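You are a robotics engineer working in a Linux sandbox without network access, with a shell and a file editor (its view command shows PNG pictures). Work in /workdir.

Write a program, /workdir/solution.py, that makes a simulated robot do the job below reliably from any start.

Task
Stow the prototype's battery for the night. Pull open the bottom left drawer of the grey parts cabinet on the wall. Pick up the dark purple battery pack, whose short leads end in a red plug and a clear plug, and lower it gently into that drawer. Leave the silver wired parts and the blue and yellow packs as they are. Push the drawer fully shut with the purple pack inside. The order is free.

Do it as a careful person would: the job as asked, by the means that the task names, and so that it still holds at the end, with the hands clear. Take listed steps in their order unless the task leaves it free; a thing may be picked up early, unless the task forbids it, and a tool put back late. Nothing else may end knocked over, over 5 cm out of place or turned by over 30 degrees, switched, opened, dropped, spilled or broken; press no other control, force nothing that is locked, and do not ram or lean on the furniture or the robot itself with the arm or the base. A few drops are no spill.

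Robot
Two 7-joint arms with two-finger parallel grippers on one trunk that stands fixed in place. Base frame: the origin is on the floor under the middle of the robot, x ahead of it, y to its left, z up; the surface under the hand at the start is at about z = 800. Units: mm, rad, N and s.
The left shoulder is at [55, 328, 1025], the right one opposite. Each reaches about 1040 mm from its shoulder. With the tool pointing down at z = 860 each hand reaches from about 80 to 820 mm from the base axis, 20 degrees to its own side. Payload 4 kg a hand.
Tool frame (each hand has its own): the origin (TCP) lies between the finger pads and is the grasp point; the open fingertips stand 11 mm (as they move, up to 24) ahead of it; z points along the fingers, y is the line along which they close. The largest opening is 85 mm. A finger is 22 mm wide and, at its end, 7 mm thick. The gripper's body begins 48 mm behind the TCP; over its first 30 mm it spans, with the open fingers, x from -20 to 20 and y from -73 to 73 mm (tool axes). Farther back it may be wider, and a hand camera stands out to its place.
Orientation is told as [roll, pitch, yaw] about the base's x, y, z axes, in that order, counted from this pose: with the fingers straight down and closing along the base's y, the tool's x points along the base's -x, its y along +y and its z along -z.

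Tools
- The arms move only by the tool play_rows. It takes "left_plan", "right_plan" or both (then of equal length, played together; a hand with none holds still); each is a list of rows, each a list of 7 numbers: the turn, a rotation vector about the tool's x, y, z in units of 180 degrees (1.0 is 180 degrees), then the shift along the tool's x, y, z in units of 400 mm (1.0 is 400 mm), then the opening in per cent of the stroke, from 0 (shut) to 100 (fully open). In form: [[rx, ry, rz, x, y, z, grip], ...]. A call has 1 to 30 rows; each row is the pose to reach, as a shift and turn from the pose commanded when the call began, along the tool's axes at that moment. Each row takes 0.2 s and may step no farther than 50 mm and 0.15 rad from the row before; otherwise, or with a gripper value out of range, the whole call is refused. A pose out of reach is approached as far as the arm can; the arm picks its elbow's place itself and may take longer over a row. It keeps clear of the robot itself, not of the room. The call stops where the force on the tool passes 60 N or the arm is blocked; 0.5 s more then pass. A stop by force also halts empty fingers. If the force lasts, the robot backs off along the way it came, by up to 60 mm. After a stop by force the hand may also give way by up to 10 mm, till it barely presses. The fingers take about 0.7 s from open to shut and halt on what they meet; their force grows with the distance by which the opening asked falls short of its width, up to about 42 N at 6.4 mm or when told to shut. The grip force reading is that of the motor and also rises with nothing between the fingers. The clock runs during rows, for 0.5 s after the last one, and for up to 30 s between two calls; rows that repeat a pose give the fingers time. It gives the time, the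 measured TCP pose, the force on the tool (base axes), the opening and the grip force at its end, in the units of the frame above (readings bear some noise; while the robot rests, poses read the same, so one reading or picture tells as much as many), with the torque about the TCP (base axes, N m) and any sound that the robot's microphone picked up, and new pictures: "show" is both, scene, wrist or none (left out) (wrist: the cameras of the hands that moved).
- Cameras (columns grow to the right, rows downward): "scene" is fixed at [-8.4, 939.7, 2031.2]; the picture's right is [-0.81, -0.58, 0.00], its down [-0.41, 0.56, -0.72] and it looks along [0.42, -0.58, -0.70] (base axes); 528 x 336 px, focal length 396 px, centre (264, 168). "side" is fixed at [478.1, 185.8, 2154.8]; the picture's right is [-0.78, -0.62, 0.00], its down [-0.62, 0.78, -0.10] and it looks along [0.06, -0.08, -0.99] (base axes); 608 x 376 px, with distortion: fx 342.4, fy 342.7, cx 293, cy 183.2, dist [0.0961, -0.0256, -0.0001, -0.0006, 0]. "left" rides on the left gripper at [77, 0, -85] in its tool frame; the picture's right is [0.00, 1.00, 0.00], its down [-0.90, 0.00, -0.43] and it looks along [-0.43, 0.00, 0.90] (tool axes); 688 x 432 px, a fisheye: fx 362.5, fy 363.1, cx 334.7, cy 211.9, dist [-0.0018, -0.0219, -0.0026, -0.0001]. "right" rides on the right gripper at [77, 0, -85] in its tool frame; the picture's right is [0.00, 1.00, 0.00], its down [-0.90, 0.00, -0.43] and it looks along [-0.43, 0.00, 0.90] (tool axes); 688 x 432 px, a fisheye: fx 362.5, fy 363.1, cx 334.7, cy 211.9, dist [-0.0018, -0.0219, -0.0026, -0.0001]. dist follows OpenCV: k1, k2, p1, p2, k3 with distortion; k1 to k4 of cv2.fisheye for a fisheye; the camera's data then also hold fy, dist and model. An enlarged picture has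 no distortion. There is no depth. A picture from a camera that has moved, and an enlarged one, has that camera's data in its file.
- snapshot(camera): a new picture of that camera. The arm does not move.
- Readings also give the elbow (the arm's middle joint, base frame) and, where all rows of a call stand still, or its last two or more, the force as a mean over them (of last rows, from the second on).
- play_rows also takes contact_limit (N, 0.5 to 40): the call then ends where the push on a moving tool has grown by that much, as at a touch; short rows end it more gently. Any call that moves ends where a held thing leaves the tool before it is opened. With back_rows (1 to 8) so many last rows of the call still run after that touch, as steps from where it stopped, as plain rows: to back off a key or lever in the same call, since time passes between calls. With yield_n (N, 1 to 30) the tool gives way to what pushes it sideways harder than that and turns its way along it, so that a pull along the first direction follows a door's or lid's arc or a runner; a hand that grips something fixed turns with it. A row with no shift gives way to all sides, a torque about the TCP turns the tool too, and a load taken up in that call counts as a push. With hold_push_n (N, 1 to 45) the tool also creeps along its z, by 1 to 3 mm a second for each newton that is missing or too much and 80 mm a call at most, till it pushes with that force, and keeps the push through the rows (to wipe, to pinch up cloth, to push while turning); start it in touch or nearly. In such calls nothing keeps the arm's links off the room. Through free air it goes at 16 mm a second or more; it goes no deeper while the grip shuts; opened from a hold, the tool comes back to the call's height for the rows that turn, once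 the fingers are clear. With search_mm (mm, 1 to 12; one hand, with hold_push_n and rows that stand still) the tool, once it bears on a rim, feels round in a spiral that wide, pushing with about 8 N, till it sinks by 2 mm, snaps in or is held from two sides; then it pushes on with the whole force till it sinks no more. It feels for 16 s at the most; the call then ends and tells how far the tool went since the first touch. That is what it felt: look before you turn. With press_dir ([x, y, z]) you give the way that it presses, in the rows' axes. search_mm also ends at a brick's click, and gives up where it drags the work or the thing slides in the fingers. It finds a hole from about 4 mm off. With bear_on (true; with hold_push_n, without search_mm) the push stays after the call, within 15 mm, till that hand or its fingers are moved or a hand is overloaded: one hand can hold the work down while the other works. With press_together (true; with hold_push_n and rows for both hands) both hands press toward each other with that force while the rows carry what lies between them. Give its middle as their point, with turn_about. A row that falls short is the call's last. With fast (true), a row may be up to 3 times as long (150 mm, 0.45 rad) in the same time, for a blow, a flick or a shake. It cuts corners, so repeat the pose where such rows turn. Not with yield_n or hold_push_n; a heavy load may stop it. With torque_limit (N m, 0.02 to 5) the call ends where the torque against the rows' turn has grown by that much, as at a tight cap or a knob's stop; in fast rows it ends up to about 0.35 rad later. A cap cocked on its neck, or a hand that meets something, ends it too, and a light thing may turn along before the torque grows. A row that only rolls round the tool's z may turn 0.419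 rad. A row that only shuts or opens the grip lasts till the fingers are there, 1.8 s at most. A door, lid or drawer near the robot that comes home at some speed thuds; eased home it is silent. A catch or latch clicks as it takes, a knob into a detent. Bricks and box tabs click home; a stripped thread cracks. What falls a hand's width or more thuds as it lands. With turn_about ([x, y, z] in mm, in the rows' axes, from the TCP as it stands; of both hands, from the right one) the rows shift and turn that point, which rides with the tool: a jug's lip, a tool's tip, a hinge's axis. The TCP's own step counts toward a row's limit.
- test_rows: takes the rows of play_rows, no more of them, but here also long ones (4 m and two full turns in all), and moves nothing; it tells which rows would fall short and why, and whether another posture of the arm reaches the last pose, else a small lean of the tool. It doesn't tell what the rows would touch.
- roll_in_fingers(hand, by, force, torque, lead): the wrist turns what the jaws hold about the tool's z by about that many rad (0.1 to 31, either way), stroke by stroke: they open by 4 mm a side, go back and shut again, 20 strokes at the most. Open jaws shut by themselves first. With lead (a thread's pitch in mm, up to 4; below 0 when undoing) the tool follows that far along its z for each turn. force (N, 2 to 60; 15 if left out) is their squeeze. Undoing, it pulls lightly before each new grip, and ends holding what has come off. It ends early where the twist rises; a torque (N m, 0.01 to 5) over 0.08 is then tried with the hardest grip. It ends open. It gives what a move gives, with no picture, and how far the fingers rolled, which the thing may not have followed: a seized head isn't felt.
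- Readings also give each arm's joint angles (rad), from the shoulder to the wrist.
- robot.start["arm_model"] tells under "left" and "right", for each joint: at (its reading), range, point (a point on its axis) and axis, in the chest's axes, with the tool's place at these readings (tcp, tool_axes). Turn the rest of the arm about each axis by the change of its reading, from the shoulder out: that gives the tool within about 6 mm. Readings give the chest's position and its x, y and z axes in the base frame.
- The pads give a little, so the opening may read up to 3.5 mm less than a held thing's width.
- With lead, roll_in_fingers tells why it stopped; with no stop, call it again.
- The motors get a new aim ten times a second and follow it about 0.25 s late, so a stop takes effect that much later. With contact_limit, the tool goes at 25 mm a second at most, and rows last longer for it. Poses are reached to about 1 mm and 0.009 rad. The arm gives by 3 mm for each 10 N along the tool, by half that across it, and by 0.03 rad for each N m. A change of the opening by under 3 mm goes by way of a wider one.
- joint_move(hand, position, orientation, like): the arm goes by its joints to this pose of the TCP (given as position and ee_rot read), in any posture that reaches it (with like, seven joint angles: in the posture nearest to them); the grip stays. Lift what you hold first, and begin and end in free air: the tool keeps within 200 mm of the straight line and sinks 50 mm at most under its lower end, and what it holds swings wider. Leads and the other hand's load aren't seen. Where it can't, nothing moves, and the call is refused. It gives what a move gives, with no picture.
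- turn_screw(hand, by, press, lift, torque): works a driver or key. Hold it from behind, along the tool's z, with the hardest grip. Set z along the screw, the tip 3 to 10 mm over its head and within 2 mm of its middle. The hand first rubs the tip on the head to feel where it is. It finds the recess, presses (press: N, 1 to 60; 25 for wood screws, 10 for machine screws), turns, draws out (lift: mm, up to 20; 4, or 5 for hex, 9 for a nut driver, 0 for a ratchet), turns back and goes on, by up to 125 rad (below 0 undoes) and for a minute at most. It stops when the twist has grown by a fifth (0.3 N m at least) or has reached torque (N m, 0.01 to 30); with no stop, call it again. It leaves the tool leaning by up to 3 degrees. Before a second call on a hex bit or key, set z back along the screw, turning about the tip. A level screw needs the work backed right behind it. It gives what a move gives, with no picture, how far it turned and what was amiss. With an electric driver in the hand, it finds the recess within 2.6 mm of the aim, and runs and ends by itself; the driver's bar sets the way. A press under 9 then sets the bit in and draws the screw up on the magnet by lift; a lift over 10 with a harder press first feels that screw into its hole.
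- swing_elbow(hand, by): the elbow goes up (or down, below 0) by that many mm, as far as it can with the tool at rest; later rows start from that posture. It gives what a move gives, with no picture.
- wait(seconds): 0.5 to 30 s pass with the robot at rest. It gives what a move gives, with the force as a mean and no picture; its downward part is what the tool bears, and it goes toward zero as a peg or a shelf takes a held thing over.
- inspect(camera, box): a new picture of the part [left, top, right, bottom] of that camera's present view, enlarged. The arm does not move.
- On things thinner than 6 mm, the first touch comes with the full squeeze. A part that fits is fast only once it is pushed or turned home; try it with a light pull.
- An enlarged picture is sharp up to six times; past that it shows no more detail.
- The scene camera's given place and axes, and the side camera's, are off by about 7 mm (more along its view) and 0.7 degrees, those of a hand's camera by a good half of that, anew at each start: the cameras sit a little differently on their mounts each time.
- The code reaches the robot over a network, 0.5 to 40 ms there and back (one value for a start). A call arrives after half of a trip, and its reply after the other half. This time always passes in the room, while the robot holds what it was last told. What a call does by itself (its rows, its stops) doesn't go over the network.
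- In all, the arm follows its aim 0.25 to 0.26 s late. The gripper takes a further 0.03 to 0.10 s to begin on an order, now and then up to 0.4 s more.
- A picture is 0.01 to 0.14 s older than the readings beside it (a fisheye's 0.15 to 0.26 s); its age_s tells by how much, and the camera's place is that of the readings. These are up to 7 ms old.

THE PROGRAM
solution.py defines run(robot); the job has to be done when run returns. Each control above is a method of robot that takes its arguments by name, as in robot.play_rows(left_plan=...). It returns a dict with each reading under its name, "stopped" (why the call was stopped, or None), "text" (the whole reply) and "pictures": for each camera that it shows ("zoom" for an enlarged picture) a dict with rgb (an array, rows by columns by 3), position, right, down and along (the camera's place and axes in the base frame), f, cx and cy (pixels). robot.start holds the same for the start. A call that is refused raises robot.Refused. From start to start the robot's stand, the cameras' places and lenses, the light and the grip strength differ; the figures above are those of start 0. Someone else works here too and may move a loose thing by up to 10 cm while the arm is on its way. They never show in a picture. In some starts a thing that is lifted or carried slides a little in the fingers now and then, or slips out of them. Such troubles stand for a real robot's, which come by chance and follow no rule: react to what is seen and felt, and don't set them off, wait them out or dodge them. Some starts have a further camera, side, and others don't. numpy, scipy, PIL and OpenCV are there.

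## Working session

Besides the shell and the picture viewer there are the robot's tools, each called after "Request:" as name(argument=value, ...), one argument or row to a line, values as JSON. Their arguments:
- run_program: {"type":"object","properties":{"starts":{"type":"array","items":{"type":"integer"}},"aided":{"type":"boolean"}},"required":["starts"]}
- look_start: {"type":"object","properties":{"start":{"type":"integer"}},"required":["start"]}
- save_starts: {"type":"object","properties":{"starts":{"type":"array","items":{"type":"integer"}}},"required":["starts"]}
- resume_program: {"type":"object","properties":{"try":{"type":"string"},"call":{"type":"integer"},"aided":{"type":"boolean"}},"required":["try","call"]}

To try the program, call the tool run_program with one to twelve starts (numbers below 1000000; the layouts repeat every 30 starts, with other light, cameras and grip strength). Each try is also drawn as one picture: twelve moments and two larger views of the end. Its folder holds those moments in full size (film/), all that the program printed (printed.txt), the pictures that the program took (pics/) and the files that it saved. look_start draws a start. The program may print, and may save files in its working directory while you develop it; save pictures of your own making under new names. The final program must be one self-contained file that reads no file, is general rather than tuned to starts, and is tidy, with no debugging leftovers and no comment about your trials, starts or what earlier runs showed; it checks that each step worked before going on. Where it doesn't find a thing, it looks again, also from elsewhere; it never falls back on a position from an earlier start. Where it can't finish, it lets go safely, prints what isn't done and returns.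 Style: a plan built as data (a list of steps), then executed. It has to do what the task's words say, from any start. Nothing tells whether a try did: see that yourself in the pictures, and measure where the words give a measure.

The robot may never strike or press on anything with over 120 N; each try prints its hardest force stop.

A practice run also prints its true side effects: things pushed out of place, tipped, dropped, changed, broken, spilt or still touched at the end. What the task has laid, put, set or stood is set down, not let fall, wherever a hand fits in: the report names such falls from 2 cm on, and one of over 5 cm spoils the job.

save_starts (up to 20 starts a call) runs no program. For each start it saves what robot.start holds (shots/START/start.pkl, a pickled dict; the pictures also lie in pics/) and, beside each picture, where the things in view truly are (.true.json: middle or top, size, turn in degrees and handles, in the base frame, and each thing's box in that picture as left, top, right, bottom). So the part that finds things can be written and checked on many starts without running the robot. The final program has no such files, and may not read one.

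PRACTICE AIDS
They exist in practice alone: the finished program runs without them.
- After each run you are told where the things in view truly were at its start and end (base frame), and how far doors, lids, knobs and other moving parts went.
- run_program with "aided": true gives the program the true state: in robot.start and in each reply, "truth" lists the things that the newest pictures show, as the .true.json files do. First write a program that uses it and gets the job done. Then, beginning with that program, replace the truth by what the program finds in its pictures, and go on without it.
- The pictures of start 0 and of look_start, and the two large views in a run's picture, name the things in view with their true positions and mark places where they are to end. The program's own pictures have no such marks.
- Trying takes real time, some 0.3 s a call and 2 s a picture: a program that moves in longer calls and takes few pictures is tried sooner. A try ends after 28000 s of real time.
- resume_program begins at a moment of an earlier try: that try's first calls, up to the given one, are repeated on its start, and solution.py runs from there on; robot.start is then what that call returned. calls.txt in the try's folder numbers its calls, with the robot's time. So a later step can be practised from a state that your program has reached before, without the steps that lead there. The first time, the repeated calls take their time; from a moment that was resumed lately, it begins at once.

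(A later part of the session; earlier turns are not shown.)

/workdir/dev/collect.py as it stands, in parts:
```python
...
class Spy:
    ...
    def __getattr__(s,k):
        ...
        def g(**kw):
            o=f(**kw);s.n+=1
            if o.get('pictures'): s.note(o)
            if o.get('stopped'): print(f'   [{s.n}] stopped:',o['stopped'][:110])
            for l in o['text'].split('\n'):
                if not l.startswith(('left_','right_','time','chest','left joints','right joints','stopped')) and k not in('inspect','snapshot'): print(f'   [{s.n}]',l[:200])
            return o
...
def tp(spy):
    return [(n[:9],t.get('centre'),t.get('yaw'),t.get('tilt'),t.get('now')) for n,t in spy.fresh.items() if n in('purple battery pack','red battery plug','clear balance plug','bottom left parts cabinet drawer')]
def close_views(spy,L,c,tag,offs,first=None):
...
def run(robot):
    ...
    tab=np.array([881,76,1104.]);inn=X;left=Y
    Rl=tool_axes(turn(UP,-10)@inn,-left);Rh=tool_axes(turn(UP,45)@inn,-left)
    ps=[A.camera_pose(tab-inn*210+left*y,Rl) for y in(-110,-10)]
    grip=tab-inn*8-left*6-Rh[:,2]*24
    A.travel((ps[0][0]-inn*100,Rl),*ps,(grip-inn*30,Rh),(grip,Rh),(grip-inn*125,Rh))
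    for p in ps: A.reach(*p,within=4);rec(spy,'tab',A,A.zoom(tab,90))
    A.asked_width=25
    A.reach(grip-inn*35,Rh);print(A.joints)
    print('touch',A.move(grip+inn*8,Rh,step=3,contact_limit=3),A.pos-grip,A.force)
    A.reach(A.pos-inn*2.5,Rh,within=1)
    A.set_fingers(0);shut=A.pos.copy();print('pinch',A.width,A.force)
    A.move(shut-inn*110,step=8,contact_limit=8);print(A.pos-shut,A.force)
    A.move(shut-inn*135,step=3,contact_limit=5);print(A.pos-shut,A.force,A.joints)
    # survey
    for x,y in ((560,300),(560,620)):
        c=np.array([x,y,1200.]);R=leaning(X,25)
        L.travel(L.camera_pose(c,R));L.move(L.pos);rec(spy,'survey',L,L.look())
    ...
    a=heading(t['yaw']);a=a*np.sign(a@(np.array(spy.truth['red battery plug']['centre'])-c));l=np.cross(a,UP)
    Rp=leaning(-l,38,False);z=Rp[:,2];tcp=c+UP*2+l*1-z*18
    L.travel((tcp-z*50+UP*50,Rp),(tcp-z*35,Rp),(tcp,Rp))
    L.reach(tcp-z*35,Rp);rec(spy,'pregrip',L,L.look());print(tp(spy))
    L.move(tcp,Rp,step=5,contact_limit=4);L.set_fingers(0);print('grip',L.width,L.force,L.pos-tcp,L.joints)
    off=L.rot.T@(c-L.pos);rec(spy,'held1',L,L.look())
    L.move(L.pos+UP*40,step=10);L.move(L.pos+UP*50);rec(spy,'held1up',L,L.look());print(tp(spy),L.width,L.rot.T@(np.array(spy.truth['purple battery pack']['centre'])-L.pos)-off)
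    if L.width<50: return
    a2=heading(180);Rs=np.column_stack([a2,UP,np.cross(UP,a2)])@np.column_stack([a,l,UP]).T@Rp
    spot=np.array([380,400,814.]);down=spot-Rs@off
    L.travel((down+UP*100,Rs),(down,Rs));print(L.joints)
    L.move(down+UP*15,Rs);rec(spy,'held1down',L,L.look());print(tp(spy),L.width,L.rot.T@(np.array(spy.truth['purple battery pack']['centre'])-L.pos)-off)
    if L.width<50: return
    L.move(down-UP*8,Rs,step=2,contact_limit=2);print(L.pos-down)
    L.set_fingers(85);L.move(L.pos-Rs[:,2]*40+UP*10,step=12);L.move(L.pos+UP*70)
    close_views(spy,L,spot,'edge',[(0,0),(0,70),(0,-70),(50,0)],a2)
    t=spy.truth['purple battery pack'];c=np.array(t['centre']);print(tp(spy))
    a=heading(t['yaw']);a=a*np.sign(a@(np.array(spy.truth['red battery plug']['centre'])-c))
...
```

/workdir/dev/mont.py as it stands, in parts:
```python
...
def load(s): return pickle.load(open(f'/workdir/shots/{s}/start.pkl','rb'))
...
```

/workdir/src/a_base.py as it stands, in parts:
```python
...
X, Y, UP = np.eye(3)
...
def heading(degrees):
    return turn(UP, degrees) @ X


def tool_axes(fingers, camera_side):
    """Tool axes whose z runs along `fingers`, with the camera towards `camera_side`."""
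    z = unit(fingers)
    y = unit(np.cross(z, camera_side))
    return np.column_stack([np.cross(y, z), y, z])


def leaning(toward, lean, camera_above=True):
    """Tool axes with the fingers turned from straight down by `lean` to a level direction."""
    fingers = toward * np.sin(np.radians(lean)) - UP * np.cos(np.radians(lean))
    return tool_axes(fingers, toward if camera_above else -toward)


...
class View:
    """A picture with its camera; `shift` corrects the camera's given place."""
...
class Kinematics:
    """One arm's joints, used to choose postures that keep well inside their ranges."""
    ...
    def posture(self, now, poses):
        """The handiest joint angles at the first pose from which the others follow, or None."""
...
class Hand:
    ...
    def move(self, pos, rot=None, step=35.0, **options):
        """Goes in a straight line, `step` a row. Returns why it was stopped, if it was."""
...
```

```bash
cd /workdir && cat > dev/env.py <<'E'
import pickle,glob,sys,time
import numpy as np
np.set_printoptions(precision=2,suppress=True,linewidth=170)
for f in sorted(glob.glob('/workdir/src/*.py')): exec(compile(open(f).read(),f,'exec'))
def start(s): return pickle.load(open(f'/workdir/shots/{s}/start.pkl','rb'))
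def view_of(r):
    v=View.__new__(View);v.__dict__.update(r['view']);v.rgb=cv2.imdecode(np.frombuffer(v.rgb,'u1'),1).astype('f4');return v
def log(run): return pickle.load(open(glob.glob(f'/workdir/runs/{run}*/log.pkl')[0],'rb'))
def save(f,im): cv2.imwrite(f,np.clip(im,0,255).astype('u1')[...,::-1] if im.ndim==3 else np.clip(im,0,255).astype('u1'))
def tile(ims,cols,h=None):
    if h: ims=[cv2.resize(i,(int(i.shape[1]*h/i.shape[0]),h),interpolation=cv2.INTER_AREA if i.shape[0]>h else cv2.INTER_CUBIC) for i in ims]
    ims=[np.dstack([i]*3) if i.ndim==2 else i for i in ims]
    rows=[np.hstack([np.pad(j,((0,max(k.shape[0] for k in ims[i:i+cols])-j.shape[0]),(0,2),(0,0))) for j in ims[i:i+cols]]) for i in range(0,len(ims),cols)]
    W=max(r.shape[1] for r in rows)
    return np.vstack([np.pad(r,((0,2),(0,W-r.shape[1]),(0,0))) for r in rows])
E
cat > /tmp/a.py <<'E'
exec(open('/workdir/dev/env.py').read())
K=Kinematics(start(2),'left');print(K.low,K.high)
for sp in ([381,399],[400,380],[420,300],[420,220],[300,400],[350,300]):
  for hd in (180,-135,135,-90,90,-45,45,0):
    c=np.array([*sp,814.]);a=heading(hd)
    Rg=leaning(a,59);tcp=c-a*8+UP*2+Rg[:,0]*11-Rg[:,2]*24
    t=time.time();print(sp,hd,K.posture(K.zero,[(tcp-Rg[:,2]*20+UP*80,Rg),(tcp,Rg)]),K.posture(K.zero,[(tcp,Rg)]),round(time.time()-t,2))
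E
python /tmp/a.py; grep -n "jm " runs/008_start0/printed.txt | cut -c1-260
```

```text
[-3.05 -2.2  -3.05  0.03 -3.05 -2.04 -3.05] [3.05 2.2  3.05 2.53 3.05 2.04 3.05]
[381, 399] 180 None [ 0.08  1.15  0.42  1.19 -0.12  1.87 -2.8 ] 0.14
[381, 399] -135 [-0.7   1.02 -0.45  1.18 -0.08  1.93  2.62] [ 2.17 -1.34  2.11  1.31  0.36  1.79  2.27] 0.18
[381, 399] 135 [ 0.55  0.92  0.53  1.44  0.22  1.69 -2.45] [ 0.52  1.05  0.47  1.51  0.19  1.5  -2.54] 0.21
[381, 399] -90 [-1.16  0.83 -0.48  1.67 -0.39  1.46  2.46] [-1.1   0.99 -0.41  1.73 -0.38  1.26  2.56] 0.21
[381, 399] 90 [ 1.18  0.76  0.81  2.03  0.46  1.06 -2.3 ] [ 1.04  0.94  0.64  2.08  0.49  0.86 -2.49] 0.21
[381, 399] -45 [ 1.07 -0.98  1.89  2.35 -0.19  0.58  1.89] [ 1.26 -1.15  2.2   2.38 -0.3   0.35  2.24] 0.21
[381, 399] 45 None None 0.12
[381, 399] 0 None None 0.12
[400, 380] 180 None [ 0.11  1.18  0.43  1.1  -0.16  1.93 -2.82] 0.12
[400, 380] -135 [-0.65  1.04 -0.46  1.14 -0.1   1.94  2.58] [ 2.23 -1.35  2.12  1.27  0.34  1.79  2.25] 0.16
[400, 380] 135 [ 0.53  0.95  0.47  1.34  0.23  1.76 -2.48] [ 0.53  1.08  0.47  1.42  0.17  1.57 -2.53] 0.18
[400, 380] -90 [-1.09  0.82 -0.46  1.67 -0.43  1.43  2.44] [-1.04  0.98 -0.4   1.73 -0.43  1.24  2.56] 0.17
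[400, 380] 90 [ 1.13  0.77  0.73  1.94  0.46  1.14 -2.31] [ 1.04  0.96  0.64  1.99  0.45  0.93 -2.44] 0.19
[400, 380] -45 [ 1.14 -1.    1.86  2.38 -0.19  0.48  1.83] [ 1.32 -1.19  2.16  2.41 -0.32  0.24  2.2 ] 0.21
[400, 380] 45 None None 0.12
[400, 380] 0 None None 0.12
[420, 300] 180 None None 0.12
[420, 300] -135 [ 2.35 -1.21  2.07  1.23  0.17  1.82  2.12] [-0.34  1.08 -0.08  1.29 -0.37  1.71  2.76] 0.2
[420, 300] 135 [ 0.61  1.04  0.47  1.11  0.13  1.94 -2.52] [ 0.61  1.15  0.46  1.21  0.08  1.75 -2.57] 0.18
[420, 300] -90 [ 1.77 -1.11  1.94  1.85  0.02  1.1   1.84] [-1.02  1.01 -0.61  1.86 -0.42  1.    2.42] 0.21
[420, 300] 90 [ 1.18  0.86  0.72  1.7   0.34  1.33 -2.26] [ 1.07  1.    0.56  1.75  0.37  1.16 -2.42] 0.19
[420, 300] -45 None None 0.1
[420, 300] 45 [ 1.86  0.85  1.24  2.4   0.6   0.44 -2.11] [ 1.71  1.16  1.08  2.43  0.51  0.14 -2.24] 0.19
[420, 300] 0 None None 0.14
[420, 220] 180 None None 0.15
[420, 220] -135 [-0.24  0.93 -0.11  1.3  -0.47  1.79  2.61] [-0.21  1.05 -0.08  1.37 -0.48  1.62  2.71] 0.22
[420, 220] 135 None [ 0.69  1.22  0.46  1.02 -0.01  1.92 -2.65] 0.12
[420, 220] -90 [ 1.97 -0.9   2.17  2.   -0.33  0.93  2.11] [-0.91  1.01 -0.67  2.   -0.54  0.79  2.43] 0.2
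[420, 220] 90 [ 1.14  0.9   0.51  1.47  0.36  1.56 -2.37] [ 1.07  1.03  0.41  1.53  0.37  1.39 -2.49] 0.2
[420, 220] -45 None None 0.1
[420, 220] 45 [ 1.69  0.69  0.76  2.17  0.75  0.86 -2.4 ] [ 1.62  0.97  0.74  2.2   0.76  0.59 -2.56] 0.2
[420, 220] 0 None None 0.12
[300, 400] 180 [-0.46  0.96 -0.62  1.44  0.33  1.93  2.85] [ 2.44 -1.29  2.12  1.56  0.62  1.89  2.52] 0.22
[300, 400] -135 [ 1.98 -1.16  2.    1.53  0.28  1.83  2.22] [ 2.   -1.3   2.09  1.61  0.4   1.66  2.24] 0.2
[300, 400] 135 [ 0.79  0.86  0.78  1.75  0.12  1.51 -2.38] [ 0.72  1.01  0.68  1.82  0.05  1.3  -2.45] 0.24
[300, 400] -90 [-1.36  0.78 -0.54  1.84 -0.28  1.42  2.53] [-1.4   1.02 -0.64  1.9  -0.13  1.17  2.46] 0.27
[300, 400] 90 [ 1.41  0.72  0.91  2.24  0.39  1.01 -2.35] [ 0.28  0.96 -0.64  2.25  0.99  1.46  2.85] 0.27
[300, 400] -45 [-1.64  0.53 -0.19  2.37 -0.74  1.14  2.85] [-1.92  0.98 -0.66  2.41 -0.55  0.58  2.69] 0.19
[300, 400] 45 None None 0.12
[300, 400] 0 None None 0.1
[350, 300] 180 None [-0.15  1.11 -0.4   1.33  0.16  1.78  2.85] 0.14
[350, 300] -135 [-0.33  0.84  0.04  1.5  -0.39  1.78  2.85] [-0.4   0.99 -0.1   1.57 -0.33  1.55  2.84] 0.19
[350, 300] 135 [ 0.72  0.92  0.5   1.42  0.1   1.79 -2.58] [ 0.69  1.05  0.45  1.49  0.06  1.59 -2.64] 0.19
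[350, 300] -90 [ 1.68 -0.91  2.13  2.03 -0.17  1.09  2.14] [ 1.78 -1.1   2.26  2.08 -0.06  0.87  2.2 ] 0.19
[350, 300] 90 [ 1.34  0.8   0.76  1.88  0.3   1.3  -2.33] [ 1.26  0.98  0.65  1.93  0.26  1.08 -2.43] 0.21
[350, 300] -45 None None 0.11
[350, 300] 45 None None 0.11
[350, 300] 0 None None 0.1
1:jm 73.5 [730.2, -110.2, 1119.6] [-1.567, 0.002, 2.351] F [-0.1, -0.4, -0.1] T [0.01, 0.0, 0.0] w 85.2 0.0 q [-0.712, 1.281, -1.511, 1.789, 0.115, -0.295, -0.401] el [356.6, -601.8, 1151.0] None
10:jm 89.4 [600.1, 150.3, 1179.7] [-0.003, 0.716, -3.14] F [-0.6, -0.5, -0.3] T [0.0, 0.04, -0.01] w 16.3 41.5 q [0.684, 0.162, 0.237, 1.496, 0.351, 0.864, -0.609] el [116.3, 290.8, 1440.3] None
30:jm 113.5 [679.9, 75.9, 1104.3] [-1.571, -0.002, 1.571] F [0.2, 0.4, 0.0] T [0.01, 0.01, -0.04] w 85.2 0.1 q [0.642, 0.824, -0.459, 1.59, -0.92, -1.36, -0.757] el [311.6, -151.5, 1314.7] None
```

```bash
cd /workdir && cat > /tmp/a.py <<'E'
exec(open('/workdir/dev/env.py').read())
K=Kinematics(start(2),'left')
for sp in ([381,399],[400,330],[400,260],[380,200],[420,220],[300,400],[350,300],[330,500],[350,600]):
  for hd in (180,-160,-135,-110,-90,135,90):
    c=np.array([*sp,814.]);a=heading(hd)
    Rg=leaning(a,59);tcp=c-a*8+UP*2+Rg[:,0]*11-Rg[:,2]*24
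    n=np.cross(UP,a);Rs=tool_axes(-UP*np.sin(np.radians(38))-n*np.cos(np.radians(38)),UP)
    d=c-Rs[:,2]*18
    p1=K.posture(K.zero,[(tcp-Rg[:,2]*20+UP*80,Rg),(tcp,Rg)]);p2=K.posture(K.zero,[(d+UP*100,Rs),(d,Rs)])
    if p1 is not None and p2 is not None: print(sp,hd,p1,p2)
E
python /tmp/a.py
```

```text
[381, 399] -135 [-0.7   1.02 -0.45  1.18 -0.08  1.93  2.62] [ 0.64  0.85  0.73  1.59  0.12  1.51 -2.32]
[381, 399] -110 [ 1.87 -1.18  2.    1.46  0.16  1.65  2.04] [ 0.33  0.89  0.56  1.39  0.02  1.76 -2.57]
[381, 399] -90 [-1.16  0.83 -0.48  1.67 -0.39  1.46  2.46] [ 0.1   0.9   0.43  1.31 -0.07  1.87 -2.79]
[400, 330] -135 [ 2.28 -1.2   2.06  1.28  0.19  1.84  2.15] [ 0.62  0.86  0.53  1.44  0.13  1.67 -2.5 ]
[400, 330] -110 [ 1.96 -1.15  2.    1.57  0.1   1.49  1.98] [ 0.37  0.92  0.43  1.28 -0.02  1.86 -2.72]
[400, 330] -90 [ 1.69 -1.12  1.93  1.84  0.05  1.17  1.85] [ 0.24  0.95  0.51  1.24 -0.21  1.94 -2.85]
[400, 260] -135 [-0.32  0.91 -0.11  1.35 -0.41  1.8   2.67] [ 0.72  0.91  0.53  1.32  0.04  1.79 -2.56]
[400, 260] -110 [-0.74  0.83 -0.46  1.66 -0.44  1.43  2.44] [ 0.47  0.95  0.44  1.21 -0.11  1.93 -2.82]
[400, 260] -90 [ 1.86 -0.91  2.16  1.99 -0.26  1.01  2.12] [-0.04  0.95 -0.33  1.19  0.05  1.92  2.85]
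[380, 200] -160 [-0.02  0.98 -0.13  1.19 -0.3   1.93  2.73] [ 1.02  0.86  0.52  1.44  0.15  1.65 -2.48]
[380, 200] -135 [-0.23  0.85 -0.11  1.48 -0.48  1.69  2.64] [ 0.8   0.93  0.5   1.27 -0.03  1.86 -2.66]
[380, 200] -90 [ 1.95 -0.82  2.21  2.15 -0.43  0.87  2.23] [ 0.13  0.91 -0.17  1.25 -0.11  1.87  2.85]
[420, 220] -135 [-0.24  0.93 -0.11  1.3  -0.47  1.79  2.61] [ 0.7   0.98  0.46  1.15  0.03  1.9  -2.62]
[300, 400] 180 [-0.46  0.96 -0.62  1.44  0.33  1.93  2.85] [ 1.46  0.71  1.17  2.32  0.29  0.85 -2.1 ]
[300, 400] -160 [-0.56  0.92 -0.43  1.42  0.13  1.88  2.85] [ 1.17  0.74  1.03  2.11  0.19  1.1  -2.17]
[300, 400] -135 [ 1.98 -1.16  2.    1.53  0.28  1.83  2.22] [ 0.84  0.79  0.91  1.89  0.07  1.36 -2.29]
[300, 400] -110 [-1.09  0.83 -0.47  1.66 -0.19  1.61  2.6 ] [ 0.53  0.82  0.81  1.72 -0.04  1.58 -2.45]
[300, 400] -90 [-1.36  0.78 -0.54  1.84 -0.28  1.42  2.53] [ 2.35 -1.08  1.97  1.65  0.53  1.92  2.49]
[350, 300] -160 [-0.22  0.93 -0.18  1.31 -0.13  1.9   2.85] [ 1.16  0.81  0.86  1.78  0.11  1.38 -2.26]
[350, 300] -135 [-0.33  0.84  0.04  1.5  -0.39  1.78  2.85] [ 0.77  0.81  0.58  1.58  0.07  1.63 -2.54]
[350, 300] -110 [ 1.87 -1.11  1.96  1.79  0.09  1.36  1.97] [-0.14  0.92 -0.67  1.44  0.36  1.87  2.85]
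[350, 300] -90 [ 1.68 -0.91  2.13  2.03 -0.17  1.09  2.14] [-0.18  0.86 -0.42  1.43  0.12  1.8   2.85]
[330, 500] 180 [-0.02  1.    0.56  1.25  0.03  1.91 -2.56] [ 1.13  0.68  1.18  2.38  0.55  0.57 -2.09]
[330, 500] -110 [ 1.74 -1.23  1.99  1.3   0.27  1.89  2.14] [ 0.15  0.8   0.52  1.58  0.18  1.57 -2.49]
[330, 500] -90 [-1.12  0.86 -0.12  1.47 -0.4   1.74  2.7 ] [-0.    0.87  0.57  1.43  0.02  1.73 -2.57]
[350, 600] -90 [-1.36  1.16 -0.69  0.98 -0.05  1.94  2.33] [-0.24  0.97  0.47  1.17  0.14  1.82 -2.48]
[350, 600] 90 [ 0.94  0.87  1.25  2.38  0.69  0.34 -2.13] [-2.32  1.   -1.43  2.36  0.88  0.19  0.4 ]
```

```bash
cd /workdir && sed -i 's/a2=heading(180)/a2=heading(-125)/; s/spot=np.array(\[380,400,814.\])/spot=np.array([340,380,814.])/' dev/collect.py && python - <<'E'
s=open('/workdir/dev/collect.py').read()
s=s.replace("if o.get('stopped'): print(f'   [{s.n}] stopped:',o['stopped'][:110])","if o.get('stopped'): print(f'   [{s.n}] stopped:',o['stopped'][:90] if 'as was asked' not in o['stopped'] else 'touch')")
s=s.replace("[(n[:9],t.get('centre'),t.get('yaw'),t.get('tilt'),t.get('now')) for n,t in spy.fresh.items() if n in('purple battery pack','red battery plug','clear balance plug','bottom left parts cabinet drawer')]","' '.join(f\"{n[:3]}{np.array(t.get('centre')).astype(int)} {t.get('yaw')} {t.get('tilt')}\" if n[0]!='b' else f\"D{t.get('now')}\" for n,t in spy.fresh.items() if n in('purple battery pack','red battery plug','clear balance plug','bottom left parts cabinet drawer'))")
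s=s.replace("print('touch',A.move(grip+inn*8,Rh,step=3,contact_limit=3),","print('touch',bool(A.move(grip+inn*8,Rh,step=3,contact_limit=3)),")
open('/workdir/dev/collect.py','w').write(s)
E
cat src/a_base.py dev/collect.py > solution.py
```

```text
(no output)
```

Request:
run_program(
  starts=[2],
  aided=true,
)

```text
start 2: the program ran to its end; ended at 80 s after 47 calls; force stops 0; side effects: cabinet drawer1 is still touched; picture: runs/011_start2/film.png
truly, at the start (base frame, mm): bottom left parts cabinet drawer middle [955.0, 76.0, 1089.0], slid to 0.0 (shut 0.0, open 125.0); purple battery pack middle [619.0, 605.0, 843.0], turned -88.0 degrees; bottom left parts cabinet drawer inside top [956.0, 76.0, 1072.0], turned -90.0 degrees; parts dish middle [600.0, -295.0, 821.0], turned -90.0 degrees; bare spare frame middle [534.0, -130.0, 801.0], turned -20.0 degrees; red battery plug middle [608.0, 541.0, 846.0], turned 162.0 degrees; blue spare pack middle [620.0, 205.0, 808.0], turned 0.0 degrees
truly, at the end (base frame, mm): bottom left parts cabinet drawer middle [830.0, 76.0, 1089.0], slid to 124.8 (shut 0.0, open 125.0); purple battery pack middle [617.0, 604.0, 843.0], turned -84.0 degrees; bottom left parts cabinet drawer inside top [832.0, 76.0, 1072.0], turned -90.0 degrees; red pack lead middle [625.0, 597.0, 852.0]; black pack lead middle [624.0, 597.0, 851.0]; red balance lead middle [616.0, 649.0, 845.0]; black balance lead middle [618.0, 650.0, 844.0]; sleeved voltage regulator middle [646.0, 606.0, 840.0], turned -90.0 degrees; black balance lead middle [620.0, 651.0, 843.0]; black balance lead middle [621.0, 652.0, 843.0]; black sleeved pack cable middle [601.0, 636.0, 834.0]; red battery plug middle [614.0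, 540.0, 845.0], turned 168.0 degrees; clear balance plug middle [609.0, 675.0, 848.0], turned -147.0 degrees; red slip ring lead middle [646.0, 644.0, 837.0]; black slip ring lead middle [647.0, 643.0, 835.0]; axle carrier middle [627.0, 607.0, 823.0], turned -87.0 degrees
truly, parts that move: bottom left parts cabinet drawer slides from 0 (shut) to 125 (open) mm: 0 at the start, 0 to 124.8 on the way, 124.8 at the end; programmer start key slides from 0 (shut) to 2 (open) mm: -0 at the start, -0 to -0 on the way, -0 at the end; programmer press arm turns from 0 (shut) to 100 (open) degrees: 100 at the start, 100 to 100 on the way, 100 at the end; third third parts cabinet drawer slides from 0 (shut) to 125 (open) mm: 0 at the start, 0 to 0 on the way, 0 at the end; bottom third parts cabinet drawer slides from 0 (shut) to 125 (open) mm: 0 at the start, 0 to 0 on the way, 0 at the end; third right parts cabinet drawer slides from 0 (shut) to 125 (open) mm: 0 at the start, 0 to 0 on the way, 0 at the end; sensor tester start key slides from 0 (shut) to 2 (open) mm: -0 at the start, -0 to -0 on the way, -0 at the end; bottom right parts cabinet drawer slides from 0 (shut) to 125 (open) mm: 0 at the start, 0 to 0 on the way, 0 at the end
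[ 0.4  0.9  0.2  1.4  0.7 -0.9 -2.2]
   [14] stopped: touch
touch True [-0.  -0.4  0.4] [-0.4  0.   0.1]
pinch 2.8 [0.4 0.6 0.2]
[-110.2    0.3   -0.1] [-0.6 -0.8  1. ]
   [20] stopped: touch
[-124.9   -0.2    0. ] [ 0.8 -0.7  0.6] [ 0.5  0.7  0.2  1.7  0.5 -1.  -2. ]
D124.8 pur[619 605 843] -88.0 0 cle[616 676 848] -151.0 86 red[608 541 846] 162.0 82
views 0
D124.8 pur[619 605 843] -88.0 0 red[608 541 846] 162.0 82
D124.8 pur[619 605 843] -88.0 0 red[608 541 846] 162.0 82 cle[616 676 848] -151.0 86
grip 63.2 [-1.1  0.5  1.3] [ 0.1 -1.   0.6] [-0.2  0.7  0.7  1.9 -1.6  0.8 -1.2]
   [45] stopped: stopped in row 7 (left hand): the held thing left the tool; the commanded pose is now the 
D124.8 pur[617 604 843] -84.0 0 red[614 540 845] 168.0 81 cle[609 675 848] -147.0 86 0.1 [53.6 -2.  69.9]
```

```bash
cd /workdir && cat > /tmp/a.py <<'E'
exec(open('/workdir/dev/env.py').read())
L=log('011');print([r['tag'] for r in L])
save('/workdir/view/a.png',tile([view_of(r).rgb for r in L[-3:]]+[view_of(r).rgb for r in log('010') if r['tag'] in('pregrip','held1','held1up')],3,400))
E
python /tmp/a.py; tail -8 runs/011_start2/calls.txt
```

```text
['start', 'start', 'wall', 'wall', 'tab', 'tab', 'survey', 'survey', 'cradle', 'cradle', 'cradle', 'cradle', 'cradle', 'pregrip', 'held1', 'held1up']
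40 72.7 s play_rows
41 72.8 s snapshot
42 75.1 s play_rows
43 76.9 s play_rows
44 76.9 s snapshot
45 79.0 s play_rows
46 80.3 s play_rows
47 80.3 s snapshot
```

View /workdir/view/a.png

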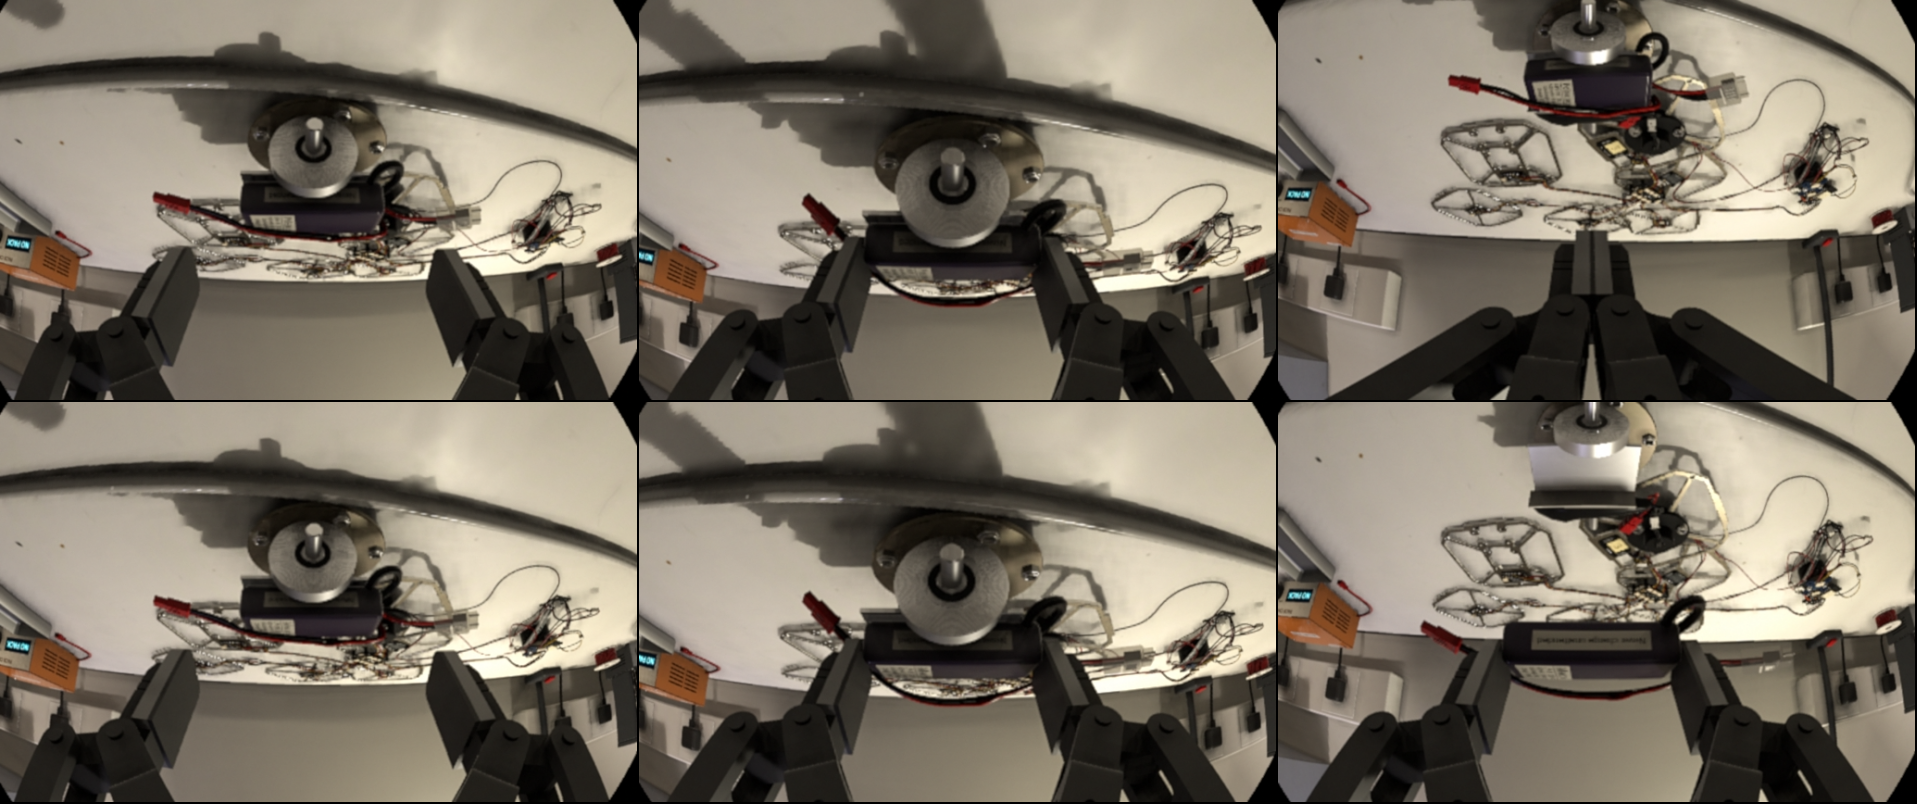

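Request:
run_program(
  starts=[1,3,4,5],
  aided=true,
)

```text
start 1: the program crashed; ended at 127 s after 72 calls; force stops 0; side effects: battery is still touched; cabinet drawer1 is still touched; wire is still touched; picture: runs/012_start1/film.png
truly, at the start (base frame, mm): bottom left parts cabinet drawer middle [955.0, 76.0, 1089.0], slid to 0.0 (shut 0.0, open 125.0); purple battery pack middle [619.0, 605.0, 843.0], turned -88.0 degrees; bottom left parts cabinet drawer inside top [956.0, 76.0, 1072.0], turned -90.0 degrees; parts dish middle [600.0, -295.0, 821.0], turned -90.0 degrees; bare spare frame middle [534.0, -130.0, 801.0], turned -20.0 degrees; red battery plug middle [608.0, 541.0, 846.0], turned 162.0 degrees; blue spare pack middle [620.0, 205.0, 808.0], turned 0.0 degrees
truly, at the end (base frame, mm): bottom left parts cabinet drawer middle [830.0, 76.0, 1089.0], slid to 124.8 (shut 0.0, open 125.0); purple battery pack middle [339.0, 381.0, 914.0], turned -127.0 degrees; bottom left parts cabinet drawer inside top [832.0, 76.0, 1072.0], turned -90.0 degrees; black sleeved pack cable middle [354.0, 412.0, 927.0]; red balance lead middle [368.0, 416.0, 910.0]; black balance lead middle [367.0, 417.0, 908.0]; black balance lead middle [367.0, 418.0, 907.0]; black balance lead middle [367.0, 418.0, 905.0]; black pack lead middle [341.0, 370.0, 905.0]; red pack lead middle [341.0, 370.0, 905.0]; clear balance plug middle [387.0, 434.0, 914.0], turned -127.0 degrees; red battery plug middle [302.0, 327.0, 918.0], turned 55.0 degrees; spare distance sensor middle [904.0, -21.0, 1074.0], turned -90.0 degrees; third left parts cabinet drawer middle [955.0, 76.0, 1162.0], slid to 0.0 (shut 0.0, open 125.0); bottom second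 parts cabinet drawer middle [955.0, -21.0, 1089.0], slid to 0.0 (shut 0.0, open 125.0); sensor tester press arm middle [896.0, 15.0, 936.0], turned to 100.0 degrees (shut 0.0, open 100.0)
truly, parts that move: bottom left parts cabinet drawer slides from 0 (shut) to 125 (open) mm: 0 at the start, 0 to 124.8 on the way, 124.8 at the end; programmer start key slides from 0 (shut) to 2 (open) mm: -0 at the start, -0 to -0 on the way, -0 at the end; programmer press arm turns from 0 (shut) to 100 (open) degrees: 100 at the start, 100 to 100 on the way, 100 at the end; third third parts cabinet drawer slides from 0 (shut) to 125 (open) mm: 0 at the start, 0 to 0 on the way, 0 at the end; bottom third parts cabinet drawer slides from 0 (shut) to 125 (open) mm: 0 at the start, 0 to 0 on the way, 0 at the end; third right parts cabinet drawer slides from 0 (shut) to 125 (open) mm: 0 at the start, 0 to 0 on the way, 0 at the end; sensor tester start key slides from 0 (shut) to 2 (open) mm: -0 at the start, -0 to -0 on the way, -0 at the end; bottom right parts cabinet drawer slides from 0 (shut) to 125 (open) mm: 0 at the start, 0 to 0 on the way, 0 at the end
[-0.1  1.  -0.7  1.4  0.7 -0.5 -1.6]
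   [15] stopped: touch
touch True [ 0.5 -0.9  0.5] [-0.2 -0.9  0.3]
pinch 2.3 [-0.3  0.8  0.6]
[-109.9   -0.1    0.2] [0.3 0.7 0. ]
   [19] stopped: touch
[-124.9   -0.2    0.1] [ 0.   0.  -0.2] [-0.1  0.8 -0.7  1.7  0.5 -0.7 -1.4]
D124.8 pur[619 605 843] -88.0 0 cle[616 676 848] -151.0 86 red[608 541 846] 162.0 82
views 0
D124.8 pur[619 605 843] -88.0 0 red[608 541 846] 162.0 82
D124.8 pur[619 605 843] -88.0 0 red[608 541 846] 162.0 82 cle[616 676 848] -151.0 86
grip 63.1 [-0.5  0.3  3.3] [ 1.1 -0.3  2.6] [-0.7  0.7 -0.   1.8 -1.4  0.4 -1.3]
D124.8 pur[619 604 934] -88.0 0 red[615 545 929] 157.0 69 cle[616 675 939] -151.0 85 63.1 [-0.8 -0.2  0.3]
[ 0.6  0.8  0.6  1.6  0.1  1.6 -2.5]
D124.8 pur[340 379 826] -125.0 90 red[304 324 826] 63.0 101 cle[386 434 827] -126.0 64 63.1 [-0.9 -0.6  0.9]
   [50] stopped: touch
[-0.7  0.6  1.4]
views 0
D124.8 pur[339 380 814] -126.0 90 red[304 326 823] 64.0 106 cle[386 434 814] -126.0 64
grip 16.1 [0.9 1.  0. ] [ 0.4 -1.   0.2] [-0.8  1.1 -0.5  1.5 -0.1  1.5  2.6]
D124.8 pur[339 381 914] -127.0 90 cle[387 434 914] -127.0 64 red[302 327 918] 55.0 104 16.1 [ 1.1 -0.6  0.7]
Traceback (most recent call last):
  File "solution.py", line 371, in run
    L.travel((at(-230,90)+left*100,RP),(at(-60,80),RP),(at(0,20),RP),(at(0,0),RP));print(L.joints)
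    ~~~~~~~~^^^^^^^^^^^^^^^^^^^^^^^^^^^^^^^^^^^^^^^^^^^^^^^^^^^^^^^^^^^^^^^^^^^^^^
  File "solution.py", line 255, in travel
    reply = self.robot.joint_move(hand=self.name, position=[float(v) for v in pos],
  File "solution.py", line 295, in g
    o=f(**kw);s.n+=1
Refused: it found no way there; nothing moved

start 3: the program crashed; ended at 127 s after 72 calls; force stops 0; side effects: battery is still touched; cabinet drawer1 is still touched; wire is still touched; picture: runs/012_start3/film.png
truly, at the start (base frame, mm): bottom left parts cabinet drawer middle [955.0, 76.0, 1089.0], slid to 0.0 (shut 0.0, open 125.0); purple battery pack middle [619.0, 605.0, 843.0], turned -88.0 degrees; bottom left parts cabinet drawer inside top [956.0, 76.0, 1072.0], turned -90.0 degrees; parts dish middle [600.0, -295.0, 821.0], turned -90.0 degrees; bare spare frame middle [534.0, -130.0, 801.0], turned -20.0 degrees; red battery plug middle [608.0, 541.0, 846.0], turned 162.0 degrees; blue spare pack middle [620.0, 205.0, 808.0], turned 0.0 degrees
truly, at the end (base frame, mm): bottom left parts cabinet drawer middle [830.0, 76.0, 1089.0], slid to 124.8 (shut 0.0, open 125.0); purple battery pack middle [337.0, 379.0, 913.0], turned -128.0 degrees; bottom left parts cabinet drawer inside top [832.0, 76.0, 1072.0], turned -90.0 degrees; black sleeved pack cable middle [353.0, 410.0, 927.0]; red balance lead middle [366.0, 414.0, 909.0]; black balance lead middle [366.0, 415.0, 907.0]; black balance lead middle [366.0, 416.0, 906.0]; black balance lead middle [366.0, 417.0, 904.0]; black pack lead middle [339.0, 368.0, 904.0]; red pack lead middle [339.0, 368.0, 904.0]; clear balance plug middle [386.0, 432.0, 913.0], turned -127.0 degrees; red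 battery plug middle [299.0, 327.0, 916.0], turned 53.0 degrees; spare distance sensor middle [904.0, -21.0, 1074.0], turned -90.0 degrees; third left parts cabinet drawer middle [955.0, 76.0, 1162.0], slid to 0.0 (shut 0.0, open 125.0); bottom second parts cabinet drawer middle [955.0, -21.0, 1089.0], slid to 0.0 (shut 0.0, open 125.0); sensor tester press arm middle [896.0, 15.0, 936.0], turned to 100.0 degrees (shut 0.0, open 100.0)
truly, parts that move: bottom left parts cabinet drawer slides from 0 (shut) to 125 (open) mm: 0 at the start, 0 to 124.8 on the way, 124.8 at the end; programmer press arm turns from 0 (shut) to 100 (open) degrees: 100 at the start, 100 to 100 on the way, 100 at the end; third third parts cabinet drawer slides from 0 (shut) to 125 (open) mm: 0 at the start, 0 to 0 on the way, 0 at the end; bottom third parts cabinet drawer slides from 0 (shut) to 125 (open) mm: 0 at the start, 0 to 0 on the way, 0 at the end; programmer start key slides from 0 (shut) to 2 (open) mm: -0 at the start, -0 to -0 on the way, -0 at the end; sensor tester start key slides from 0 (shut) to 2 (open) mm: -0 at the start, -0 to -0 on the way, -0 at the end; sensor tester press arm turns from 0 (shut) to 100 (open) degrees: 100 at the start, 100 to 100 on the way, 100 at the end; bottom second parts cabinet drawer slides from 0 (shut) to 125 (open) mm: 0 at the start, 0 to 0 on the way, 0 at the end
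[-0.1  1.  -0.8  1.4  0.7 -0.5 -1.5]
   [15] stopped: touch
touch True [ 0.3  1.1 -0.1] [-0.2 -0.1 -0.1]
pinch 3.0 [-0.5  0.6 -0.6]
[-109.6    0.    -0.2] [ 0.3  0.6 -0.2]
   [19] stopped: touch
[-125.2    0.1    0. ] [ 1.   0.5 -1.1] [-0.1  0.8 -0.7  1.7  0.5 -0.7 -1.4]
D124.8 pur[619 605 843] -88.0 0 cle[616 676 848] -151.0 86
views 0
D124.8 pur[619 605 843] -88.0 0 red[608 541 846] 162.0 82
D124.8 pur[619 605 843] -88.0 0 red[608 541 846] 162.0 82 cle[616 676 848] -151.0 86
grip 62.5 [-0.9  0.7  2.4] [-1.5 -0.8  0.2] [-0.7  0.7 -0.   1.9 -1.4  0.3 -1.2]
D124.8 pur[620 606 933] -88.0 0 red[615 549 928] 153.0 67 cle[617 678 939] -151.0 86 62.5 [-0.7 -1.3  0.9]
[ 0.6  0.8  0.6  1.6  0.1  1.6 -2.5]
D124.8 pur[339 380 828] -125.0 90 red[302 334 835] 67.0 114 cle[385 435 828] -126.0 64 62.5 [-1.4 -1.   0.9]
   [50] stopped: touch
[-0.4 -0.6  1.4]
views 0
D124.8 pur[339 379 814] -127.0 90 red[302 328 823] 61.0 107 cle[387 433 814] -128.0 64
grip 16.2 [-0.5  0.6 -0.5] [0.4 1.1 0.9] [-0.8  1.1 -0.5  1.5 -0.1  1.6  2.6]
D124.8 pur[337 379 913] -128.0 90 cle[386 432 913] -127.0 64 red[299 327 916] 53.0 104 16.2 [0.8 0.4 0.5]
Traceback (most recent call last):
  File "solution.py", line 371, in run
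    L.travel((at(-230,90)+left*100,RP),(at(-60,80),RP),(at(0,20),RP),(at(0,0),RP));print(L.joints)
    ~~~~~~~~^^^^^^^^^^^^^^^^^^^^^^^^^^^^^^^^^^^^^^^^^^^^^^^^^^^^^^^^^^^^^^^^^^^^^^
  File "solution.py", line 255, in travel
    reply = self.robot.joint_move(hand=self.name, position=[float(v) for v in pos],
  File "solution.py", line 295, in g
    o=f(**kw);s.n+=1
Refused: it found no way there; nothing moved

start 4: the program ran to its end; ended at 79 s after 45 calls; force stops 0; side effects: cabinet drawer1 is still touched; picture: runs/012_start4/film.png
truly, at the start (base frame, mm): bottom left parts cabinet drawer middle [955.0, 76.0, 1089.0], slid to 0.0 (shut 0.0, open 125.0); purple battery pack middle [619.0, 605.0, 843.0], turned -88.0 degrees; parts dish middle [600.0, -295.0, 821.0], turned -90.0 degrees; bare spare frame middle [534.0, -130.0, 801.0], turned -20.0 degrees; red battery plug middle [608.0, 541.0, 846.0], turned 162.0 degrees; blue spare pack middle [620.0, 205.0, 808.0], turned 0.0 degrees
truly, at the end (base frame, mm): bottom left parts cabinet drawer middle [830.0, 76.0, 1089.0], slid to 124.8 (shut 0.0, open 125.0); purple battery pack middle [618.0, 605.0, 843.0], turned -85.0 degrees; bottom left parts cabinet drawer inside top [832.0, 76.0, 1072.0], turned -90.0 degrees; red pack lead middle [625.0, 599.0, 852.0]; black pack lead middle [625.0, 599.0, 851.0]; red balance lead middle [618.0, 651.0, 845.0]; sleeved voltage regulator middle [646.0, 605.0, 840.0], turned -90.0 degrees; black balance lead middle [620.0, 652.0, 844.0]; black balance lead middle [621.0, 652.0, 843.0]; black balance lead middle [623.0, 653.0, 843.0]; black sleeved pack cable middle [602.0, 637.0, 834.0]; red battery plug middle [613.0,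 541.0, 846.0], turned 166.0 degrees; clear balance plug middle [611.0, 676.0, 848.0], turned -148.0 degrees; red slip ring lead middle [646.0, 644.0, 837.0]; black slip ring lead middle [647.0, 643.0, 835.0]; axle carrier middle [627.0, 607.0, 823.0], turned -88.0 degrees
truly, parts that move: bottom left parts cabinet drawer slides from 0 (shut) to 125 (open) mm: 0 at the start, 0 to 124.8 on the way, 124.8 at the end; programmer press arm turns from 0 (shut) to 100 (open) degrees: 100 at the start, 100 to 100 on the way, 100 at the end; third third parts cabinet drawer slides from 0 (shut) to 125 (open) mm: 0 at the start, 0 to 0 on the way, 0 at the end; bottom third parts cabinet drawer slides from 0 (shut) to 125 (open) mm: 0 at the start, 0 to 0 on the way, 0 at the end; third right parts cabinet drawer slides from 0 (shut) to 125 (open) mm: 0 at the start, 0 to 0 on the way, 0 at the end; bottom right parts cabinet drawer slides from 0 (shut) to 125 (open) mm: 0 at the start, 0 to 0 on the way, 0 at the end; programmer start key slides from 0 (shut) to 2 (open) mm: -0 at the start, -0 to -0 on the way, -0 at the end; sensor tester start key slides from 0 (shut) to 2 (open) mm: -0 at the start, -0 to -0 on the way, -0 at the end
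[-0.1  1.  -0.8  1.4  0.7 -0.5 -1.5]
   [15] stopped: touch
touch True [0.5 0.2 0.8] [0.1 0.4 0.5]
pinch 2.7 [-0.3 -0.4 -0.6]
[-109.3    0.1    0.1] [ 0.8 -3.8 -1.4]
   [19] stopped: touch
[-125.3    0.1    0.2] [ 2.  -1.1  0.3] [-0.1  0.8 -0.7  1.7  0.5 -0.7 -1.4]
D124.8 pur[619 605 843] -88.0 0 cle[616 676 848] -151.0 86 red[608 541 846] 162.0 82
views 0
D124.8 pur[619 605 843] -88.0 0 red[608 541 846] 162.0 82
D124.8 pur[619 605 843] -88.0 0 red[608 541 846] 162.0 82 cle[616 676 848] -151.0 86
grip 62.6 [-0.3  0.   2.4] [ 1.4 -0.2  1.3] [-0.7  0.7 -0.   1.8 -1.4  0.3 -1.2]
   [43] stopped: stopped in row 7 (left hand): the held thing left the tool; the commanded pose is now the 
D124.8 pur[618 605 843] -85.0 0 red[613 541 846] 166.0 82 cle[611 676 848] -148.0 86 0.0 [55.8 -1.  70.5]

start 5: the program crashed; ended at 109 s after 60 calls; force stops 0; side effects: cabinet drawer1 is still touched; picture: runs/012_start5/film.png
truly, at the start (base frame, mm): bottom left parts cabinet drawer middle [955.0, 76.0, 1089.0], slid to 0.0 (shut 0.0, open 125.0); purple battery pack middle [619.0, 605.0, 843.0], turned -88.0 degrees; bottom left parts cabinet drawer inside top [956.0, 76.0, 1072.0], turned -90.0 degrees; parts dish middle [600.0, -295.0, 821.0], turned -90.0 degrees; bare spare frame middle [534.0, -130.0, 801.0], turned -20.0 degrees; red battery plug middle [608.0, 541.0, 846.0], turned 162.0 degrees; blue spare pack middle [620.0, 205.0, 808.0], turned 0.0 degrees
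truly, at the end (base frame, mm): bottom left parts cabinet drawer middle [830.0, 76.0, 1089.0], slid to 124.8 (shut 0.0, open 125.0); purple battery pack middle [353.0, 389.0, 814.0], turned -170.0 degrees; bottom left parts cabinet drawer inside top [832.0, 76.0, 1072.0], turned -90.0 degrees; red battery plug middle [290.0, 375.0, 822.0], turned 20.0 degrees; black pack lead middle [347.0, 380.0, 808.0]; red pack lead middle [347.0, 379.0, 807.0]; black sleeved pack cable middle [385.0, 403.0, 827.0]; red balance lead middle [398.0, 395.0, 810.0]; black balance lead middle [399.0, 395.0, 809.0]; black balance lead middle [399.0, 396.0, 807.0]; black balance lead middle [400.0, 397.0, 805.0]; clear balance plug middle [425.0, 395.0, 815.0], turned -171.0 degrees; spare distance sensor middle [904.0, -21.0, 1074.0], turned -90.0 degrees; third left parts cabinet drawer middle [955.0, 76.0, 1162.0], slid to 0.0 (shut 0.0, open 125.0); bottom second parts cabinet drawer middle [955.0, -21.0, 1089.0], slid to 0.0 (shut 0.0, open 125.0); sensor tester press arm middle [896.0, 15.0, 936.0], turned to 100.0 degrees (shut 0.0, open 100.0)
truly, parts that move: bottom left parts cabinet drawer slides from 0 (shut) to 125 (open) mm: 0 at the start, 0 to 124.8 on the way, 124.8 at the end; programmer press arm turns from 0 (shut) to 100 (open) degrees: 100 at the start, 100 to 100 on the way, 100 at the end; third third parts cabinet drawer slides from 0 (shut) to 125 (open) mm: 0 at the start, 0 to 0 on the way, 0 at the end; bottom third parts cabinet drawer slides from 0 (shut) to 125 (open) mm: 0 at the start, 0 to 0 on the way, 0 at the end; third right parts cabinet drawer slides from 0 (shut) to 125 (open) mm: 0 at the start, 0 to 0 on the way, 0 at the end; programmer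 start key slides from 0 (shut) to 2 (open) mm: -0 at the start, -0 to -0 on the way, -0 at the end; sensor tester start key slides from 0 (shut) to 2 (open) mm: -0 at the start, -0 to -0 on the way, -0 at the end; sensor tester press arm turns from 0 (shut) to 100 (open) degrees: 100 at the start, 100 to 100 on the way, 100 at the end
[ 0.2  0.9 -0.1  1.4  0.7 -0.8 -2.1]
   [14] stopped: touch
touch True [ 0.1 -0.8 -0.3] [-0.7  0.1 -0.5]
pinch 2.8 [-2.3  1.4  0.6]
[-109.6   -0.1   -0.2] [0.  0.3 1. ]
   [18] stopped: touch
[-124.7    0.     0.1] [ 1.6 -0.3  0.9] [ 0.3  0.7 -0.1  1.7  0.5 -0.9 -1.8]
D124.8 pur[619 605 843] -88.0 0 cle[616 676 848] -151.0 86 red[608 541 846] 162.0 82
views 0
D124.8 pur[619 605 843] -88.0 0 red[608 541 846] 162.0 82
D124.8 pur[619 605 843] -88.0 0 red[608 541 846] 162.0 82 cle[616 676 848] -151.0 86
grip 63.3 [0.3 0.2 2. ] [ 0.1 -0.4  1.5] [-0.7  0.7 -0.   1.8 -1.4  0.4 -1.3]
D124.8 pur[621 605 932] -88.0 0 red[623 539 934] 171.0 82 cle[617 676 937] -151.0 85 63.3 [-1.7 -0.5  1.1]
[ 0.6  0.8  0.6  1.6  0.1  1.6 -2.5]
D124.8 pur[339 380 827] -125.0 90 red[304 324 827] 61.0 100 cle[385 435 827] -126.0 64 62.7 [-1.1 -0.4  1.5]
   [48] stopped: touch
[0.2 0.5 1.4]
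views 0
D124.8 pur[353 389 814] -170.0 90 red[290 375 822] 20.0 104 cle[425 395 815] -171.0 64
Traceback (most recent call last):
  File "solution.py", line 364, in run
    L.travel((tcp-Rg[:,2]*20+UP*80,Rg),(tcp,Rg));L.reach(tcp-Rg[:,2]*15+UP*35,Rg);rec(spy,'pregrip2',L,L.look())
    ~~~~~~~~^^^^^^^^^^^^^^^^^^^^^^^^^^^^^^^^^^^^
  File "solution.py", line 253, in travel
    raise StepFailed(f"the {self.name} hand has no posture for {np.round(pos)}")
<run_path>.StepFailed: the left hand has no posture for [392. 396. 928.]
```

```bash
cd /workdir && cat > /tmp/a.py <<'E'
exec(open('/workdir/dev/env.py').read())
L=log('012_start5');print([r['tag'] for r in L])
for r in L[-6:]: t=r['truth'].get('purple battery pack',{});print(r['tag'],t.get('centre'),t.get('yaw'))
L3=log('012_start3')
save('/workdir/view/a.png',tile([view_of(r).rgb for r in L[-5:-1]]+[view_of(r).rgb for r in L3 if r['tag'] in('held1down','edge')][:4],4,330))
E
python /tmp/a.py; tail -14 runs/012_start5/calls.txt; ls runs/012_start5/film
```

```text
['start', 'start', 'wall', 'wall', 'tab', 'tab', 'survey', 'survey', 'cradle', 'cradle', 'cradle', 'cradle', 'cradle', 'pregrip', 'held1', 'held1up', 'held1down', 'edge', 'edge', 'edge', 'edge']
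held1up [621.0, 605.0, 932.0] -88.0
held1down [339.0, 380.0, 827.0] -125.0
edge [353.0, 389.0, 814.0] -170.0
edge [353.0, 389.0, 814.0] -170.0
edge [353.0, 389.0, 814.0] -170.0
edge [353.0, 389.0, 814.0] -170.0
47 81.1 s snapshot
48 83.5 s play_rows
49 85.0 s play_rows
50 86.7 s play_rows
51 88.0 s play_rows
52 102.6 s joint_move
53 103.7 s play_rows
54 103.7 s inspect
55 105.3 s play_rows
56 105.3 s inspect
57 107.1 s play_rows
58 107.1 s inspect
59 108.7 s play_rows
60 108.7 s inspect
00_0s.png
01_5s.png
02_23s.png
03_29s.png
04_34s.png
05_50s.png
06_56s.png
07_71s.png
08_80s.png
09_85s.png
10_109s.png
11_109s.png
```

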